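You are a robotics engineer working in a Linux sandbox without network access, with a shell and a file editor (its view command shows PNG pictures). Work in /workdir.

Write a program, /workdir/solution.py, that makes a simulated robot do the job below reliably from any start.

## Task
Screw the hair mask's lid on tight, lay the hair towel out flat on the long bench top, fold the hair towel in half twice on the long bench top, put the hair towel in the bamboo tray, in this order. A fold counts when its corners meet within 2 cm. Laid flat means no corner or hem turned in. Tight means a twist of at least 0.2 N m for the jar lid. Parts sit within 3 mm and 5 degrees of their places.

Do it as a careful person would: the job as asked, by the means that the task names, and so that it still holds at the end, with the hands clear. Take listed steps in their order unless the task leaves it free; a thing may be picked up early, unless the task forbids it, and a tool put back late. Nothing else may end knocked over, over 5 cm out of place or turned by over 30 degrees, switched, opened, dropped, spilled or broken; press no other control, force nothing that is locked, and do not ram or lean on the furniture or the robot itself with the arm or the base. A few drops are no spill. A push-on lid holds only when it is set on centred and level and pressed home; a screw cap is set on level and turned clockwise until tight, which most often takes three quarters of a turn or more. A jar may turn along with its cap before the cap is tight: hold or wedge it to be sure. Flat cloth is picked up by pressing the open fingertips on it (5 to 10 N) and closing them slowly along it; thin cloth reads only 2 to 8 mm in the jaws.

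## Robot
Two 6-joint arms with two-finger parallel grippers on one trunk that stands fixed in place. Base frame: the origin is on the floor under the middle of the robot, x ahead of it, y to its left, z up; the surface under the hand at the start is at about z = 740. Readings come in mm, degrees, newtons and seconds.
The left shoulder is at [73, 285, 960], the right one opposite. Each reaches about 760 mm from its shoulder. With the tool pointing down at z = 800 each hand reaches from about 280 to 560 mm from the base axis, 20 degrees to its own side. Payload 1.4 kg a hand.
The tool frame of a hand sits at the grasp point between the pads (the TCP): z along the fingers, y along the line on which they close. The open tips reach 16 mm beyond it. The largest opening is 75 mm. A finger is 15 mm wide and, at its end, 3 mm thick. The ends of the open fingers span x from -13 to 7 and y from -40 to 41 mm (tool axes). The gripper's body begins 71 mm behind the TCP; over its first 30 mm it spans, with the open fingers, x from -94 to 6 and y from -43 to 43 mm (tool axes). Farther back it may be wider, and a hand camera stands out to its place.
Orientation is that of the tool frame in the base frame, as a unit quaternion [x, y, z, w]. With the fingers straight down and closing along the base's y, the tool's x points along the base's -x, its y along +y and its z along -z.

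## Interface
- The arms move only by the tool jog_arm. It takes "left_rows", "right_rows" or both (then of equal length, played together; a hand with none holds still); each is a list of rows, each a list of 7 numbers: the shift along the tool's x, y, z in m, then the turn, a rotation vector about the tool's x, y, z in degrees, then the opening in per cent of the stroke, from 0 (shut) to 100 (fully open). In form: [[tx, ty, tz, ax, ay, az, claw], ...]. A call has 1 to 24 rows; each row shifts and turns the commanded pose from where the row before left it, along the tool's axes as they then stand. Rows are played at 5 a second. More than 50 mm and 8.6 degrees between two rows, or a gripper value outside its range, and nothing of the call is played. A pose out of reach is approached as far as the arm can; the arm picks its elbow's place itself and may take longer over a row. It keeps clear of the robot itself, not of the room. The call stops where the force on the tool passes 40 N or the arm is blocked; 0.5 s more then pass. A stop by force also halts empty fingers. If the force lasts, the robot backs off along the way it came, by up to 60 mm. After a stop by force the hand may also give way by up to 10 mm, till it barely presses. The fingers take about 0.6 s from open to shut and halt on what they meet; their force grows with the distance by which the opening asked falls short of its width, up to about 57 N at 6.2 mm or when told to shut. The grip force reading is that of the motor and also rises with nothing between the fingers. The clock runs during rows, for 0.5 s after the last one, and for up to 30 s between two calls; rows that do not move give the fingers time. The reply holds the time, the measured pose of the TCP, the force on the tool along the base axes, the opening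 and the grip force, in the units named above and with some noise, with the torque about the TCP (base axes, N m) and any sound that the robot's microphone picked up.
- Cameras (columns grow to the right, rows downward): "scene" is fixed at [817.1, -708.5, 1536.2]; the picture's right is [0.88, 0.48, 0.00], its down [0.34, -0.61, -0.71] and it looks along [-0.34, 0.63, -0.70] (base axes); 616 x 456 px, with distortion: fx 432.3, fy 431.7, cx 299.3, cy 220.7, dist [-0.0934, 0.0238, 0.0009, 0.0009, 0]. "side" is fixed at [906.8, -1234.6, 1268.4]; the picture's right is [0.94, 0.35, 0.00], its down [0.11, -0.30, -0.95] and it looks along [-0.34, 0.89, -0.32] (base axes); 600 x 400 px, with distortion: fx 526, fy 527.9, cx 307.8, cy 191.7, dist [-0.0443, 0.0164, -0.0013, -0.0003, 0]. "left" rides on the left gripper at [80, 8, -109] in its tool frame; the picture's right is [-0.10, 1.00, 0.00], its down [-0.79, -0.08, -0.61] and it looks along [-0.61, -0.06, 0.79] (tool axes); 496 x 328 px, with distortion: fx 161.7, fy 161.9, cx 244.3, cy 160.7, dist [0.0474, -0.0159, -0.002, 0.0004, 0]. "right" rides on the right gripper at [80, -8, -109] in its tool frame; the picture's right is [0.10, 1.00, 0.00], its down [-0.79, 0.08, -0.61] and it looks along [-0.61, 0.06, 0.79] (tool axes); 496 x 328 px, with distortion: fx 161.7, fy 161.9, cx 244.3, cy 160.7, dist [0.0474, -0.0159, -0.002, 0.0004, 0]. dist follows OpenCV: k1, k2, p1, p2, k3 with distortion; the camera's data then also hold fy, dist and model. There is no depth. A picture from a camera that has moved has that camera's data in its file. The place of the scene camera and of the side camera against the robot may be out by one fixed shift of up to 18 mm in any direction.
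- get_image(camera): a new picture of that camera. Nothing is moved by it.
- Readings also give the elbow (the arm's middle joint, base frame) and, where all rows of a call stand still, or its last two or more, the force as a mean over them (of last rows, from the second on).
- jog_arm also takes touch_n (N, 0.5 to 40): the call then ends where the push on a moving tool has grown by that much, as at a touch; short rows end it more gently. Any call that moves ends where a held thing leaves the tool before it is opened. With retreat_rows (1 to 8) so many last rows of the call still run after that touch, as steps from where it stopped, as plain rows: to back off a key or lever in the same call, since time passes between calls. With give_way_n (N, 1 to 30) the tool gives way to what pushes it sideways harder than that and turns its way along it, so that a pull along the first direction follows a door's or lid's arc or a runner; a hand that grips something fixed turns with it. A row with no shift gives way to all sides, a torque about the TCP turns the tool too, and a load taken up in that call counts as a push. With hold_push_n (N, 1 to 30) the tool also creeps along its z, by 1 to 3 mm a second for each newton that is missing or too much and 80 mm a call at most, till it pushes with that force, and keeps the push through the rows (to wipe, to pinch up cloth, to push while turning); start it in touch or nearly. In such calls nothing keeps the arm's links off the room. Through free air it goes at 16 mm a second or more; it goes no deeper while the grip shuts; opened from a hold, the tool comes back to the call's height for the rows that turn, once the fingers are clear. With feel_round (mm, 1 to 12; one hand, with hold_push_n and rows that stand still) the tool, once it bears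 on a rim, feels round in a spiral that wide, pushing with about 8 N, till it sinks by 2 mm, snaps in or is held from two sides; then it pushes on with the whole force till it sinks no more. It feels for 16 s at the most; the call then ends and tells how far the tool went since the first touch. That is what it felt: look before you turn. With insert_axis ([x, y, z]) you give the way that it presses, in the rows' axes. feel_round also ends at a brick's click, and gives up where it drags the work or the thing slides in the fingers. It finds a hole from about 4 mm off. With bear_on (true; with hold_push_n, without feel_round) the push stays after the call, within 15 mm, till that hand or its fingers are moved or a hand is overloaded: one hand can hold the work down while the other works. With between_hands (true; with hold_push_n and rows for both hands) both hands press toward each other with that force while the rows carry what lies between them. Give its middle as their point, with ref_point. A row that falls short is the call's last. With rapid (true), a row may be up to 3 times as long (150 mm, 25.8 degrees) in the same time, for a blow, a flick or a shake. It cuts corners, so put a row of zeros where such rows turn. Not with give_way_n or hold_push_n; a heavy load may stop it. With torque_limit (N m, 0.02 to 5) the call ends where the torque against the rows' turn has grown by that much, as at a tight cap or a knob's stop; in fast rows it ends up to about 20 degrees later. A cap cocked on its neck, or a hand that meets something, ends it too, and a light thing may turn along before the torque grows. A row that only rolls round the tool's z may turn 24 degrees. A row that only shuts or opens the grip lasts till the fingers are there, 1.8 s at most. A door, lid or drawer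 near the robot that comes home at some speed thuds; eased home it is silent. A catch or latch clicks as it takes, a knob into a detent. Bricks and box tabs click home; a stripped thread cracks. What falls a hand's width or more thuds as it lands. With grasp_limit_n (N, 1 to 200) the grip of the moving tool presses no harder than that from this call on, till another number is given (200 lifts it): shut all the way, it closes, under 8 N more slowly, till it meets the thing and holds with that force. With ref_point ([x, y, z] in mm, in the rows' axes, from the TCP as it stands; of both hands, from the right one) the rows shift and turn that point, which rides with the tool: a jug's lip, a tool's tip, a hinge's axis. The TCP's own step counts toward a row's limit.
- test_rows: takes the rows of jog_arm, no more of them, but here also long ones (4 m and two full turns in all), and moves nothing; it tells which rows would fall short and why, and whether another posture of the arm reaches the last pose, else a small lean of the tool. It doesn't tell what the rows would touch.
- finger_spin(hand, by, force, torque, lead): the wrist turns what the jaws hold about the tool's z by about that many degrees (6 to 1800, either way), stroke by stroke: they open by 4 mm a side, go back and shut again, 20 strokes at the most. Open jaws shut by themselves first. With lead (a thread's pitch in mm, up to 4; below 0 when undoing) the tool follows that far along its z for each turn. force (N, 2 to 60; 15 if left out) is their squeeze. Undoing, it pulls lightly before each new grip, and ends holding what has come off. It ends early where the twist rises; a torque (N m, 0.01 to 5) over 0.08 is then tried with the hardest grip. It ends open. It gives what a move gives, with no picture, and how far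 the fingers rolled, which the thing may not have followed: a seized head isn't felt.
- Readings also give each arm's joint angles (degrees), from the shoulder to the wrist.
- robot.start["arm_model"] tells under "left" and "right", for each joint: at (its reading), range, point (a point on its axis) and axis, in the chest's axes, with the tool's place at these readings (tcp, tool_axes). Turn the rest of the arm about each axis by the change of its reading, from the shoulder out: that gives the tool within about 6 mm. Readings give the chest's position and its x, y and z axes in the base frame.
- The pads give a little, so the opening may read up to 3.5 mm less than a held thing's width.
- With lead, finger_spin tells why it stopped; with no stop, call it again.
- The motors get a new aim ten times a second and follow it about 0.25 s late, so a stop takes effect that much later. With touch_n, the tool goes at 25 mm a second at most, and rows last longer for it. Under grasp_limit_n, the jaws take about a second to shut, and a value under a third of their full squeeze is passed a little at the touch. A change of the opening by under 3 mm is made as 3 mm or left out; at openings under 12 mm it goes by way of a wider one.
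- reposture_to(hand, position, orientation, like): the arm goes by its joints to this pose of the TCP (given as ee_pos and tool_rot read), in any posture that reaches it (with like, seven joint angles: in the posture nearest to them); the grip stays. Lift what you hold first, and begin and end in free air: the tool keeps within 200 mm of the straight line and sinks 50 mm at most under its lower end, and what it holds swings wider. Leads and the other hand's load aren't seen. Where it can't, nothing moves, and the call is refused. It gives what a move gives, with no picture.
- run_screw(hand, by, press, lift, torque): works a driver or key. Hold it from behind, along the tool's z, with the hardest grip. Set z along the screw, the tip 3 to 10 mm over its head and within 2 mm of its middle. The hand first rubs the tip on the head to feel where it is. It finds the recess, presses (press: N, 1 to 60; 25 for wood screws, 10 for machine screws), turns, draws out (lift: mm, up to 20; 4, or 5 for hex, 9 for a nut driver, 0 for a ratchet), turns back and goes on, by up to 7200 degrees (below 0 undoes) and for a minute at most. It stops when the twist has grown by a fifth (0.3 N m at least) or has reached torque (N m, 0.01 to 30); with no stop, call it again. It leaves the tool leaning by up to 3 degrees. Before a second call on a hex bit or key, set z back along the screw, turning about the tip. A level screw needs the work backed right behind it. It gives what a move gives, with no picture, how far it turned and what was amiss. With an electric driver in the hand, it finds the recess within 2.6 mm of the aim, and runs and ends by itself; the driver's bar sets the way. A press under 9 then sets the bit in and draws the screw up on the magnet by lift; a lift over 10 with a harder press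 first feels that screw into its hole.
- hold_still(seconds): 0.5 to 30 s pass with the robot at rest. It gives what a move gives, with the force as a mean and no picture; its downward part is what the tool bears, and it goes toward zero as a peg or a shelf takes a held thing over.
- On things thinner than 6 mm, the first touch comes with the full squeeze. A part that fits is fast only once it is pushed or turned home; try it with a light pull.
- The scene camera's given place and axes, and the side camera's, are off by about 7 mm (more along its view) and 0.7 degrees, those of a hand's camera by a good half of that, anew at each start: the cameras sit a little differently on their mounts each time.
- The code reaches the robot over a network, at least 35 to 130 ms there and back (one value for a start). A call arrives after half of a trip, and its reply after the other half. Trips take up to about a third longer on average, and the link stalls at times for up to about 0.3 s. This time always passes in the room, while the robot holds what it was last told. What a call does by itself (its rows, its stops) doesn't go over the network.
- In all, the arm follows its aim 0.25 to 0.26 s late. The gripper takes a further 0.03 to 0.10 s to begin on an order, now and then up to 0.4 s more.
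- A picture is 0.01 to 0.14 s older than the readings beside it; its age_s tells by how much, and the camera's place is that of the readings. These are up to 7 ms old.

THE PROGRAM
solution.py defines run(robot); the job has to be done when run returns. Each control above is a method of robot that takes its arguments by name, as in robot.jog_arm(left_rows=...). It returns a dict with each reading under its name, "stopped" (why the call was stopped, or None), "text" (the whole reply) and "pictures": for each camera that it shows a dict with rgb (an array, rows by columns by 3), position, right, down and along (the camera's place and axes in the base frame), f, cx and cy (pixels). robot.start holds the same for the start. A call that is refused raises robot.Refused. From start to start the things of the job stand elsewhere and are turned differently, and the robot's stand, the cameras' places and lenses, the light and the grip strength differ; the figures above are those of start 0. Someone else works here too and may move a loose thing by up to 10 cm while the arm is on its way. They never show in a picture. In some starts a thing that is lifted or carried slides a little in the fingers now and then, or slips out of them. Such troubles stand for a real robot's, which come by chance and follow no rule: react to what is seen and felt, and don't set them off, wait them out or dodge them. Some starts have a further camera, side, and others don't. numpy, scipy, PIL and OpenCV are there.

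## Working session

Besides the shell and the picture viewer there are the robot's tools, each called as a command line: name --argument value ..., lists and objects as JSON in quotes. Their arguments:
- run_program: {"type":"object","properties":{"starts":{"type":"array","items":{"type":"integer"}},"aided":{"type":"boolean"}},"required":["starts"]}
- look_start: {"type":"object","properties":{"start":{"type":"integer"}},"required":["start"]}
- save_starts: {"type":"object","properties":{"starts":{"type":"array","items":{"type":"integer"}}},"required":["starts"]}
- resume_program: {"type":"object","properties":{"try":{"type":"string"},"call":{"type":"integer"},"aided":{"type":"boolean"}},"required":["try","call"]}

Start 0 reads:
time_s: 0.0
left_ee_pos: [272.0, 18.3, 989.1]
left_tool_rot: [0.002, 1.0, -0.004, 0.002]
left_contact_force: [0.4, -0.9, -0.1]
left_wrist_torque: [-0.02, -0.03, 0.02]
left_finger_gap: 75.0
left_grip_force: 0.1
left_joint angles: [47.7, 24.2, 0.0, 73.0, 82.3, 89.8, 47.5]
left_elbow: [145.9, 204.9, 1201.0]
right_ee_pos: [286.0, -271.5, 987.2]
right_tool_rot: [0.001, 1.0, 0.003, 0.001]
right_contact_force: [-0.6, 0.3, 0.1]
right_wrist_torque: [0.06, 0.02, 0.0]
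right_finger_gap: 75.0
right_grip_force: 0.1
right_joint angles: [5.9, -0.2, 0.0, 103.2, 77.0, 89.7, 5.9]
right_elbow: [79.0, -297.9, 1224.0]
chest position: [0.1, -0.1, 960.0]
chest axes: [[1.0, -0.0004, 0.0], [0.0004, 1.0, 0.0], [0.0, 0.0, 1.0]]
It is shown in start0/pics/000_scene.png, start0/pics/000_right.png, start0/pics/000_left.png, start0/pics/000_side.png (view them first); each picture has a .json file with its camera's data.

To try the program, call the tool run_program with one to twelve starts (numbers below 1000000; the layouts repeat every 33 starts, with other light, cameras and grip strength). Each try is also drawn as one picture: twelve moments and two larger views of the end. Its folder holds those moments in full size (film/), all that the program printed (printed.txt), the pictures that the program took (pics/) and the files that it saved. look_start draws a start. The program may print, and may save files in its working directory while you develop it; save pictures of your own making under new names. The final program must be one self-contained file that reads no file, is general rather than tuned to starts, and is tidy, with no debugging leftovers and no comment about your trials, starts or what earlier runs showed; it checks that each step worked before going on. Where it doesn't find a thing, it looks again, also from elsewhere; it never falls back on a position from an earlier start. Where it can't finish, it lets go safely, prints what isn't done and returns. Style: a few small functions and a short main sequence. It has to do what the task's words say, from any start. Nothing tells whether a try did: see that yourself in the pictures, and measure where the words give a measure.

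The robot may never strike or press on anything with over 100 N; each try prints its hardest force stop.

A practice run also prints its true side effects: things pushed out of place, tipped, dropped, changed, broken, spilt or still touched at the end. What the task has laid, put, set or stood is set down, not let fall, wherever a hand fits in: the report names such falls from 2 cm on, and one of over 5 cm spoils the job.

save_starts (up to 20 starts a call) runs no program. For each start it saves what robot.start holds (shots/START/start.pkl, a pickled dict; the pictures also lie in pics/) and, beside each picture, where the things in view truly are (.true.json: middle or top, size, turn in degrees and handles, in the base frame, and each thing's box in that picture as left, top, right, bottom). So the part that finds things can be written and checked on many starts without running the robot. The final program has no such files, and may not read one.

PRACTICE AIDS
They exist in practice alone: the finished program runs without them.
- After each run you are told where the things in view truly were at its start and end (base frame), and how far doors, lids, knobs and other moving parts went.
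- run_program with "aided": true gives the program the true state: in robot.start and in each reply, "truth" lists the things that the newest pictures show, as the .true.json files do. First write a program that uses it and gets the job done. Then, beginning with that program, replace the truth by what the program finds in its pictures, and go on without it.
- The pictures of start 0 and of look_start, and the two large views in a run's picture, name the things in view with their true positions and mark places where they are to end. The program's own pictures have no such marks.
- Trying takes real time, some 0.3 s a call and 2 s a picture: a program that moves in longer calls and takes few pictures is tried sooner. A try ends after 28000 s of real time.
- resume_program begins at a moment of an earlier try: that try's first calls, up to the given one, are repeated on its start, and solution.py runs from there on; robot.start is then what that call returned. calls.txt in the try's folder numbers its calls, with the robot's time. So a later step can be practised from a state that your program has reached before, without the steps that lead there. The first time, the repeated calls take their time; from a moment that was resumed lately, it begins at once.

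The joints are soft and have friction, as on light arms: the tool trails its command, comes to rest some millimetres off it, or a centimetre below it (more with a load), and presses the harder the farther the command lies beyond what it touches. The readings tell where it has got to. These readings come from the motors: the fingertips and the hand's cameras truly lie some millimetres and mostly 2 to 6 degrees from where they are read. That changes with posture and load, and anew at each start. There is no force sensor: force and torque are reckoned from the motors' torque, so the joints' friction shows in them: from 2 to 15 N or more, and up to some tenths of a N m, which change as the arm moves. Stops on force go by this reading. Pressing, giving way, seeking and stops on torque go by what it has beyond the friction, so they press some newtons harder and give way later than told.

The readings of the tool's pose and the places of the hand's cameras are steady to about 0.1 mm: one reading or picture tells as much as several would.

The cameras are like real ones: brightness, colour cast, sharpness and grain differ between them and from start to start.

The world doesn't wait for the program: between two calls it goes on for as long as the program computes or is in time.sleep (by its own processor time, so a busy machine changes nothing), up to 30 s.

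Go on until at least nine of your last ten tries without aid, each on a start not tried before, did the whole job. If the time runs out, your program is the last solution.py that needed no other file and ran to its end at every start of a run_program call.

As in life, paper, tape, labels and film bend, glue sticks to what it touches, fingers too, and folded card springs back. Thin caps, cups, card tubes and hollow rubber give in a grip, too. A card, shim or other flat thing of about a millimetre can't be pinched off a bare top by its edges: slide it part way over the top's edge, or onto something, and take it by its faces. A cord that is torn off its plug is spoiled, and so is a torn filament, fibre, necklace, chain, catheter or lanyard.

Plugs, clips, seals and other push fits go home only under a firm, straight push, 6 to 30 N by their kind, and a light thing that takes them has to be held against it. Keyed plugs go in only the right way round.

```bash
cd /workdir; ls -laR . | head -60; nproc; free -g; python3 --version
```

```text
.:
total 16
drwxr-xr-x  4 agent agent 4096 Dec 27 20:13 .
drwxr-xr-x 22 root  root  4096 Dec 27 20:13 ..
drwxr-xr-x  2 agent agent 4096 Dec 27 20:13 pics
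drwxr-xr-x  3 agent agent 4096 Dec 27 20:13 start0

./pics:
total 8
drwxr-xr-x 2 agent agent 4096 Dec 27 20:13 .
drwxr-xr-x 4 agent agent 4096 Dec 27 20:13 ..

./start0:
total 12
drwxr-xr-x 3 agent agent 4096 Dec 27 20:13 .
drwxr-xr-x 4 agent agent 4096 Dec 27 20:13 ..
drwxr-xr-x 2 agent agent 4096 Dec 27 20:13 pics

./start0/pics:
total 1124
drwxr-xr-x 2 agent agent   4096 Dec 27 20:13 .
drwxr-xr-x 3 agent agent   4096 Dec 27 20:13 ..
-rw-r--r-- 1 agent agent    275 Jan  1  1970 000_left.json
-rw-r--r-- 1 agent agent 193664 Jan  1  1970 000_left.png
-rw-r--r-- 1 agent agent    275 Jan  1  1970 000_right.json
-rw-r--r-- 1 agent agent 205907 Jan  1  1970 000_right.png
-rw-r--r-- 1 agent agent    274 Jan  1  1970 000_scene.json
-rw-r--r-- 1 agent agent 403518 Jan  1  1970 000_scene.png
-rw-r--r-- 1 agent agent    276 Jan  1  1970 000_side.json
-rw-r--r-- 1 agent agent 312619 Jan  1  1970 000_side.png
2
               total        used        free      shared  buff/cache   available
Mem:               3           0           3           0           0           3
Swap:              0           0           0
Python 3.13.15
```

View /workdir/start0/pics/000_scene.png

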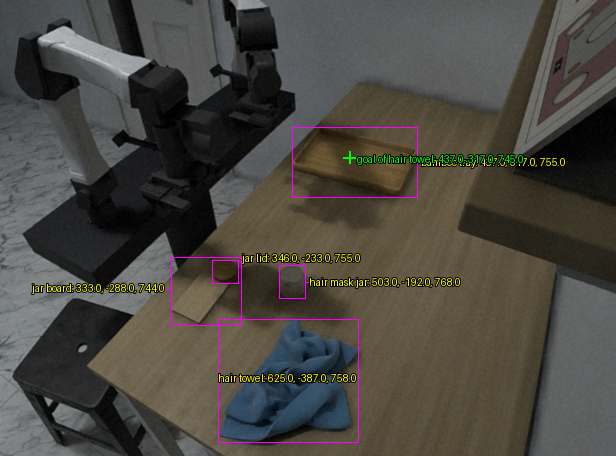

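View /workdir/start0/pics/000_right.png

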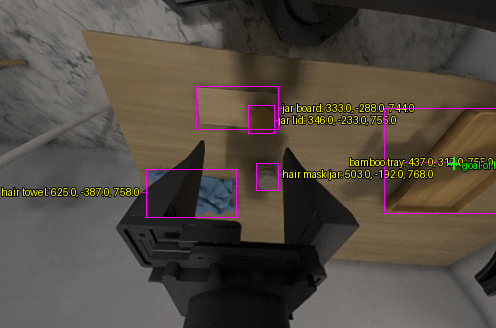

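View /workdir/start0/pics/000_left.png

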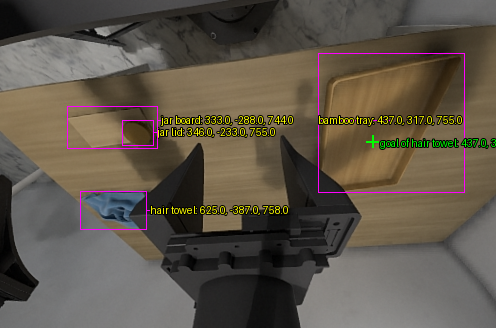

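View /workdir/start0/pics/000_side.png

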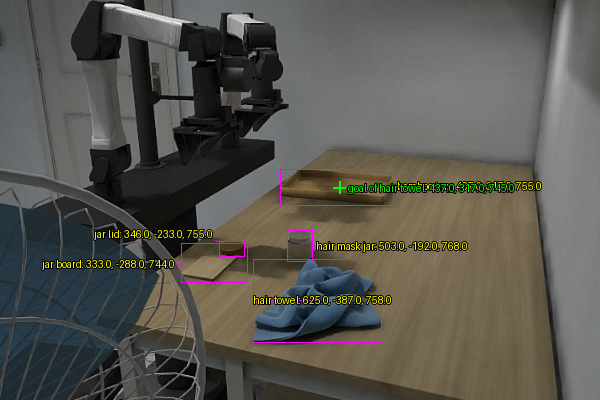

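save_starts --starts '[0,1,2,3,4,5,6,7,8,9,10,11,12,13,14,15,16,17,18,19]'

```text
shots/0: start.pkl, pics/000_scene.true.json, pics/000_right.true.json, pics/000_left.true.json, pics/000_side.true.json
shots/1: start.pkl, pics/000_scene.true.json, pics/000_right.true.json, pics/000_left.true.json, pics/000_side.true.json
shots/2: start.pkl, pics/000_scene.true.json, pics/000_right.true.json, pics/000_left.true.json, pics/000_side.true.json
shots/3: start.pkl, pics/000_scene.true.json, pics/000_right.true.json, pics/000_left.true.json, pics/000_side.true.json
shots/4: start.pkl, pics/000_scene.true.json, pics/000_right.true.json, pics/000_left.true.json, pics/000_side.true.json
shots/5: start.pkl, pics/000_scene.true.json, pics/000_right.true.json, pics/000_left.true.json, pics/000_side.true.json
shots/6: start.pkl, pics/000_scene.true.json, pics/000_right.true.json, pics/000_left.true.json, pics/000_side.true.json
shots/7: start.pkl, pics/000_scene.true.json, pics/000_right.true.json, pics/000_left.true.json, pics/000_side.true.json
shots/8: start.pkl, pics/000_scene.true.json, pics/000_right.true.json, pics/000_left.true.json, pics/000_side.true.json
shots/9: start.pkl, pics/000_scene.true.json, pics/000_right.true.json, pics/000_left.true.json, pics/000_side.true.json
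shots/10: start.pkl, pics/000_scene.true.json, pics/000_right.true.json, pics/000_left.true.json, pics/000_side.true.json
shots/11: start.pkl, pics/000_scene.true.json, pics/000_right.true.json, pics/000_left.true.json, pics/000_side.true.json
shots/12: start.pkl, pics/000_scene.true.json, pics/000_right.true.json, pics/000_left.true.json, pics/000_side.true.json
shots/13: start.pkl, pics/000_scene.true.json, pics/000_right.true.json, pics/000_left.true.json, pics/000_side.true.json
shots/14: start.pkl, pics/000_scene.true.json, pics/000_right.true.json, pics/000_left.true.json, pics/000_side.true.json
shots/15: start.pkl, pics/000_scene.true.json, pics/000_right.true.json, pics/000_left.true.json, pics/000_side.true.json
shots/16: start.pkl, pics/000_scene.true.json, pics/000_right.true.json, pics/000_left.true.json, pics/000_side.true.json
shots/17: start.pkl, pics/000_scene.true.json, pics/000_right.true.json, pics/000_left.true.json, pics/000_side.true.json
shots/18: start.pkl, pics/000_scene.true.json, pics/000_right.true.json, pics/000_left.true.json, pics/000_side.true.json
shots/19: start.pkl, pics/000_scene.true.json, pics/000_right.true.json, pics/000_left.true.json, pics/000_side.true.json
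```

```bash
cd /workdir; cat start0/pics/*.json; python3 -c "
import numpy, scipy, cv2, PIL; print(numpy.__version__, scipy.__version__, cv2.__version__, PIL.__version__)"; pip list 2>/dev/null; which gcc g++ cc
```

```text
{"position": [190.2, 26.6, 1098.0], "right": [0.1021, 0.9947, -0.0062], "down": [0.7851, -0.0768, 0.6146], "along": [0.6109, -0.0676, -0.7889], "f": 161.7, "cx": 244.3, "cy": 160.7, "fy": 161.9, "dist": [0.0474, -0.0159, -0.002, 0.0004, 0], "model": "radial", "age_s": 0.032}{"position": [205.4, -280.4, 1096.2], "right": [-0.0947, 0.9955, 0.0067], "down": [0.7869, 0.0708, 0.6129], "along": [0.6097, 0.0633, -0.7901], "f": 161.7, "cx": 244.3, "cy": 160.7, "fy": 161.9, "dist": [0.0474, -0.0159, -0.002, 0.0004, 0], "model": "radial", "age_s": 0.028}{"position": [817.1, -708.5, 1536.2], "right": [0.8768, 0.4809, 0.0], "down": [0.3364, -0.6134, -0.7146], "along": [-0.3436, 0.6265, -0.6996], "f": 432.3, "cx": 299.3, "cy": 220.7, "fy": 431.7, "dist": [-0.0934, 0.0238, 0.0009, 0.0009, 0], "model": "radial", "age_s": 0.049}{"position": [906.8, -1234.6, 1268.4], "right": [0.9353, 0.3539, 0.0], "down": [0.112, -0.2958, -0.9487], "along": [-0.3357, 0.8873, -0.3163], "f": 526.0, "cx": 307.8, "cy": 191.7, "fy": 527.9, "dist": [-0.0443, 0.0164, -0.0013, -0.0003, 0], "model": "radial", "age_s": 0.094}2.3.5 1.16.1 4.12.0 12.3.0which: no gcc in (/usr/local/sbin:/usr/local/bin:/usr/sbin:/usr/bin:/sbin:/bin)
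which: no g++ in (/usr/local/sbin:/usr/local/bin:/usr/sbin:/usr/bin:/sbin:/bin)
which: no cc in (/usr/local/sbin:/usr/local/bin:/usr/sbin:/usr/bin:/sbin:/bin)
```

save_starts --starts '[20,21,22,23,24,25,26,27,28,29,30,31,32,33,34,35,36,37,38,39]'

```text
shots/20: start.pkl, pics/000_scene.true.json, pics/000_right.true.json, pics/000_left.true.json, pics/000_side.true.json
shots/21: start.pkl, pics/000_scene.true.json, pics/000_right.true.json, pics/000_left.true.json, pics/000_side.true.json
shots/22: start.pkl, pics/000_scene.true.json, pics/000_right.true.json, pics/000_left.true.json, pics/000_side.true.json
shots/23: start.pkl, pics/000_scene.true.json, pics/000_right.true.json, pics/000_left.true.json, pics/000_side.true.json
shots/24: start.pkl, pics/000_scene.true.json, pics/000_right.true.json, pics/000_left.true.json, pics/000_side.true.json
shots/25: start.pkl, pics/000_scene.true.json, pics/000_right.true.json, pics/000_left.true.json, pics/000_side.true.json
shots/26: start.pkl, pics/000_scene.true.json, pics/000_right.true.json, pics/000_left.true.json, pics/000_side.true.json
shots/27: start.pkl, pics/000_scene.true.json, pics/000_right.true.json, pics/000_left.true.json, pics/000_side.true.json
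shots/28: start.pkl, pics/000_scene.true.json, pics/000_right.true.json, pics/000_left.true.json, pics/000_side.true.json
shots/29: start.pkl, pics/000_scene.true.json, pics/000_right.true.json, pics/000_left.true.json, pics/000_side.true.json
shots/30: start.pkl, pics/000_scene.true.json, pics/000_right.true.json, pics/000_left.true.json, pics/000_side.true.json
shots/31: start.pkl, pics/000_scene.true.json, pics/000_right.true.json, pics/000_left.true.json, pics/000_side.true.json
shots/32: start.pkl, pics/000_scene.true.json, pics/000_right.true.json, pics/000_left.true.json, pics/000_side.true.json
shots/33: start.pkl, pics/000_scene.true.json, pics/000_right.true.json, pics/000_left.true.json, pics/000_side.true.json
shots/34: start.pkl, pics/000_scene.true.json, pics/000_right.true.json, pics/000_left.true.json, pics/000_side.true.json
shots/35: start.pkl, pics/000_scene.true.json, pics/000_right.true.json, pics/000_left.true.json, pics/000_side.true.json
shots/36: start.pkl, pics/000_scene.true.json, pics/000_right.true.json, pics/000_left.true.json, pics/000_side.true.json
shots/37: start.pkl, pics/000_scene.true.json, pics/000_right.true.json, pics/000_left.true.json, pics/000_side.true.json
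shots/38: start.pkl, pics/000_scene.true.json, pics/000_right.true.json, pics/000_left.true.json, pics/000_side.true.json
shots/39: start.pkl, pics/000_scene.true.json, pics/000_right.true.json, pics/000_left.true.json, pics/000_side.true.json
```

```bash
cd /workdir; ls -R shots/0; cat shots/0/pics/000_scene.true.json; python3 -c "
import pickle
d=pickle.load(open('shots/0/start.pkl','rb'))
for k,v in d.items():
    if k=='pictures':
        for c,p in v.items():
            print(c,{a:(b if a!='rgb' else b.shape) for a,b in p.items()})
    else: print(k,':',v)
"
```

```text
shots/0:
pics
start.pkl

shots/0/pics:
000_left.json
000_left.png
000_left.true.json
000_right.json
000_right.png
000_right.true.json
000_scene.json
000_scene.png
000_scene.true.json
000_side.json
000_side.png
000_side.true.json
{"time_s": 0.0, "things": [{"name": "hair mask jar", "centre": [503.0, -192.0, 768.0], "size": [56.0, 56.0, 56.0], "yaw": -104.0, "tilt": 0, "foot_top_z": [740.0, 796.0], "box": [279, 265, 305, 298]}, {"name": "jar lid", "centre": [346.0, -233.0, 755.0], "size": [58.0, 58.0, 14.0], "yaw": 155.0, "tilt": 0, "foot_top_z": [748.0, 762.0], "box": [212, 260, 238, 283]}, {"name": "hair towel", "centre": [625.0, -387.0, 758.0], "corners": [[553.0, -541.0, 743.0], [747.0, -415.0, 743.0], [700.0, -271.0, 751.0], [544.0, -285.0, 749.0]], "top_z": 792.0, "own_corners": [[570.0, -276.0, 743.0], [698.0, -297.0, 743.0], [675.0, -343.0, 749.0], [553.0, -541.0, 743.0]], "lies_open": 0.33, "box": [218, 319, 358, 442]}, {"name": "long bench top", "top": [635.0, 135.0, 740.0], "size": [1390.0, 800.0], "yaw": -90.0}, {"name": "towel basket", "top": [437.0, 317.0, 745.0], "size": [210.0, 320.0], "yaw": -86.0}, {"name": "jar board", "centre": [333.0, -288.0, 744.0], "size": [170.0, 80.0, 8.0],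 "yaw": -88.0, "tilt": 0, "foot_top_z": [740.0, 748.0], "box": [171, 257, 241, 325]}, {"name": "bamboo tray", "centre": [437.0, 317.0, 755.0], "size": [220.0, 330.0, 30.0], "yaw": -86.0, "tilt": 0, "foot_top_z": [740.0, 770.0], "box": [292, 127, 417, 197]}]}stopped : None
text : time_s: 0.0
left_ee_pos: [272.0, 18.3, 989.1]
left_tool_rot: [0.002, 1.0, -0.004, 0.002]
left_contact_force: [0.4, -0.9, -0.1]
left_wrist_torque: [-0.02, -0.03, 0.02]
left_finger_gap: 75.0
left_grip_force: 0.1
left_joint angles: [47.7, 24.2, 0.0, 73.0, 82.3, 89.8, 47.5]
left_elbow: [145.9, 204.9, 1201.0]
right_ee_pos: [286.0, -271.5, 987.2]
right_tool_rot: [0.001, 1.0, 0.003, 0.001]
right_contact_force: [-0.6, 0.3, 0.1]
right_wrist_torque: [0.06, 0.02, 0.0]
right_finger_gap: 75.0
right_grip_force: 0.1
right_joint angles: [5.9, -0.2, 0.0, 103.2, 77.0, 89.7, 5.9]
right_elbow: [79.0, -297.9, 1224.0]
chest position: [0.1, -0.1, 960.0]
chest axes: [[1.0, -0.0004, 0.0], [0.0004, 1.0, 0.0], [0.0, 0.0, 1.0]]
time_s : 0.0
left_ee_pos : [272.0, 18.3, 989.1]
left_tool_rot : [0.002, 1.0, -0.004, 0.002]
left_contact_force : [0.4, -0.9, -0.1]
left_wrist_torque : [-0.02, -0.03, 0.02]
left_finger_gap : 75.0
left_grip_force : 0.1
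left_joint angles : [47.7, 24.2, 0.0, 73.0, 82.3, 89.8, 47.5]
left_elbow : [145.9, 204.9, 1201.0]
right_ee_pos : [286.0, -271.5, 987.2]
right_tool_rot : [0.001, 1.0, 0.003, 0.001]
right_contact_force : [-0.6, 0.3, 0.1]
right_wrist_torque : [0.06, 0.02, 0.0]
right_finger_gap : 75.0
right_grip_force : 0.1
right_joint angles : [5.9, -0.2, 0.0, 103.2, 77.0, 89.7, 5.9]
right_elbow : [79.0, -297.9, 1224.0]
chest position : [0.1, -0.1, 960.0]
chest axes : [[1.0, -0.0004, 0.0], [0.0004, 1.0, 0.0], [0.0, 0.0, 1.0]]
scene {'position': array([ 817.1, -708.5, 1536.2]), 'right': array([0.8768, 0.4809, 0.    ]), 'down': array([ 0.3364, -0.6134, -0.7146]), 'along': array([-0.3436,  0.6265, -0.6996]), 'f': 432.3, 'cx': 299.3, 'cy': 220.7, 'fy': 431.7, 'dist': array([-0.0934,  0.0238,  0.0009,  0.0009,  0.    ]), 'model': 'radial', 'age_s': 0.049, 'rgb': (456, 616, 3)}
right {'position': array([ 205.4, -280.4, 1096.2]), 'right': array([-0.0947,  0.9955,  0.0067]), 'down': array([0.7869, 0.0708, 0.6129]), 'along': array([ 0.6097,  0.0633, -0.7901]), 'f': 161.7, 'cx': 244.3, 'cy': 160.7, 'fy': 161.9, 'dist': array([ 0.0474, -0.0159, -0.002 ,  0.0004,  0.    ]), 'model': 'radial', 'age_s': 0.028, 'rgb': (328, 496, 3)}
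left {'position': array([ 190.2,   26.6, 1098. ]), 'right': array([ 0.1021,  0.9947, -0.0062]), 'down': array([ 0.7851, -0.0768,  0.6146]), 'along': array([ 0.6109, -0.0676, -0.7889]), 'f': 161.7, 'cx': 244.3, 'cy': 160.7, 'fy': 161.9, 'dist': array([ 0.0474, -0.0159, -0.002 ,  0.0004,  0.    ]), 'model': 'radial', 'age_s': 0.032, 'rgb': (328, 496, 3)}
side {'position': array([  906.8, -1234.6,  1268.4]), 'right': array([0.9353, 0.3539, 0.    ]), 'down': array([ 0.112 , -0.2958, -0.9487]), 'along': array([-0.3357,  0.8873, -0.3163]), 'f': 526.0, 'cx': 307.8, 'cy': 191.7, 'fy': 527.9, 'dist': array([-0.0443,  0.0164, -0.0013, -0.0003,  0.    ]), 'model': 'radial', 'age_s': 0.094, 'rgb': (400, 600, 3)}
arm_model : {'left': {'at': [47.66, 24.21, 0.0, 73.02, 82.33, 89.85, 47.47], 'range': [[-148.0, 173.0], [-88.0, 118.0], [0.0, 0.0], [2.0, 175.0], [-88.0, 88.0], [2.0, 178.0], [-118.0, 118.0]], 'point': [[60.0, 300.0, -40.9], [73.5, 285.2, 0.0], [73.5, 285.2, 0.0], [146.4, 205.2, 240.8], [315.2, 19.9, 269.5], [342.2, -9.6, 195.8], [315.7, 19.3, 160.2]], 'axis': [[0.0, 0.0, -1.0], [0.7392, 0.6735, 0.0], [0.0, 0.0, 0.0], [0.7392, 0.6735, 0.0], [0.7392, 0.6735, 0.0], [0.6735, -0.7391, 0.0076], [-0.0032, 0.0074, 1.0]], 'slides': [False, False, False, False, False, False, False], 'tcp': [272.1, 18.5, 29.1], 'tool_axes': [[-1.0, 0.0033, -0.0032], [0.0034, 1.0, -0.0074], [0.0032, -0.0074, -1.0]]}, 'right': {'at': [5.87, -0.2, 0.0, 103.16, 76.95, 89.68, 5.94], 'range': [[-148.0, 173.0], [-88.0, 118.0], [0.0, 0.0], [2.0, 175.0], [-88.0, 88.0], [2.0, 178.0], [-118.0, 118.0]], 'point': [[60.0, -300.0, -40.9], [79.9, -297.9, 0.0], [79.9, -297.9, 0.0], [79.0, -298.0, 264.0], [329.9, -272.3, 267.5], [369.3, -268.2, 193.6], [330.0, -272.1, 158.2]], 'axis': [[0.0, 0.0, 1.0], [-0.1022, 0.9948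, 0.0], [0.0, 0.0, 0.0], [-0.1022, 0.9948, 0.0], [-0.1022, 0.9948, 0.0], [-0.9948, -0.1022, -0.0016], [0.001, 0.0057, -1.0]], 'slides': [False, False, False, False, False, False, False], 'tcp': [286.2, -271.3, 27.2], 'tool_axes': [[-1.0, 0.0012, -0.001], [0.0012, 1.0, 0.0057], [0.001, 0.0057, -1.0]]}}
```

```bash
cd /workdir; cat > sheet.py <<'E'
import sys,cv2,numpy as np
def sheet(files,out,cols=4,w=480,labels=None):
    ims=[]
    for i,f in enumerate(files):
        im=cv2.imread(f) if isinstance(f,str) else f
        h=int(w*0.75)
        s=min(w/im.shape[1],h/im.shape[0])
        im=cv2.resize(im,None,fx=s,fy=s,interpolation=cv2.INTER_AREA if s<1 else cv2.INTER_CUBIC)
        c=np.zeros((h,w,3),np.uint8); c[:im.shape[0],:im.shape[1]]=im[:h,:w]
        cv2.putText(c,str(labels[i]) if labels else (f.split('/')[-1] if isinstance(f,str) else str(i)),(4,16),0,0.5,(0,255,255),1)
        ims.append(c)
    while len(ims)%cols: ims.append(np.zeros_like(ims[0]))
    cv2.imwrite(out,np.vstack([np.hstack(ims[i:i+cols]) for i in range(0,len(ims),cols)]))
if __name__=='__main__':
    sheet(sys.argv[4:],sys.argv[1],int(sys.argv[2]),int(sys.argv[3]))
E
python3 -c "
from sheet import *
for k in range(3):
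    r=list(range(k*12,k*12+12))
    sheet([f'shots/{i}/pics/000_scene.png' for i in r],f'/tmp/s{k}.png',4,500,r)
"
python3 -c "
import json,pickle,os
for i in range(40):
    T={}
    for c in ['scene','left','right','side']:
        f=f'shots/{i}/pics/000_{c}.true.json'
        if os.path.exists(f):
            for t in json.load(open(f))['things']: T[t['name']]=t
    d=pickle.load(open(f'shots/{i}/start.pkl','rb'))
    print(i,[c for c in ['scene','side'] if c in d],d['scene']['position'],d['scene']['rgb'].shape,d['left']['rgb'].shape,d['left_ee_pos'],d['right_ee_pos'])
    for n,t in T.items():
        print('    ',n,{k:v for k,v in t.items() if k not in('name','box','tilt','corners')})
" > /tmp/all.txt; head -120 /tmp/all.txt
```

```text
Traceback (most recent call last):
  File "<string>", line 10, in <module>
    print(i,[c for c in ['scene','side'] if c in d],d['scene']['position'],d['scene']['rgb'].shape,d['left']['rgb'].shape,d['left_ee_pos'],d['right_ee_pos'])
                                                    ~^^^^^^^^^
KeyError: 'scene'
```

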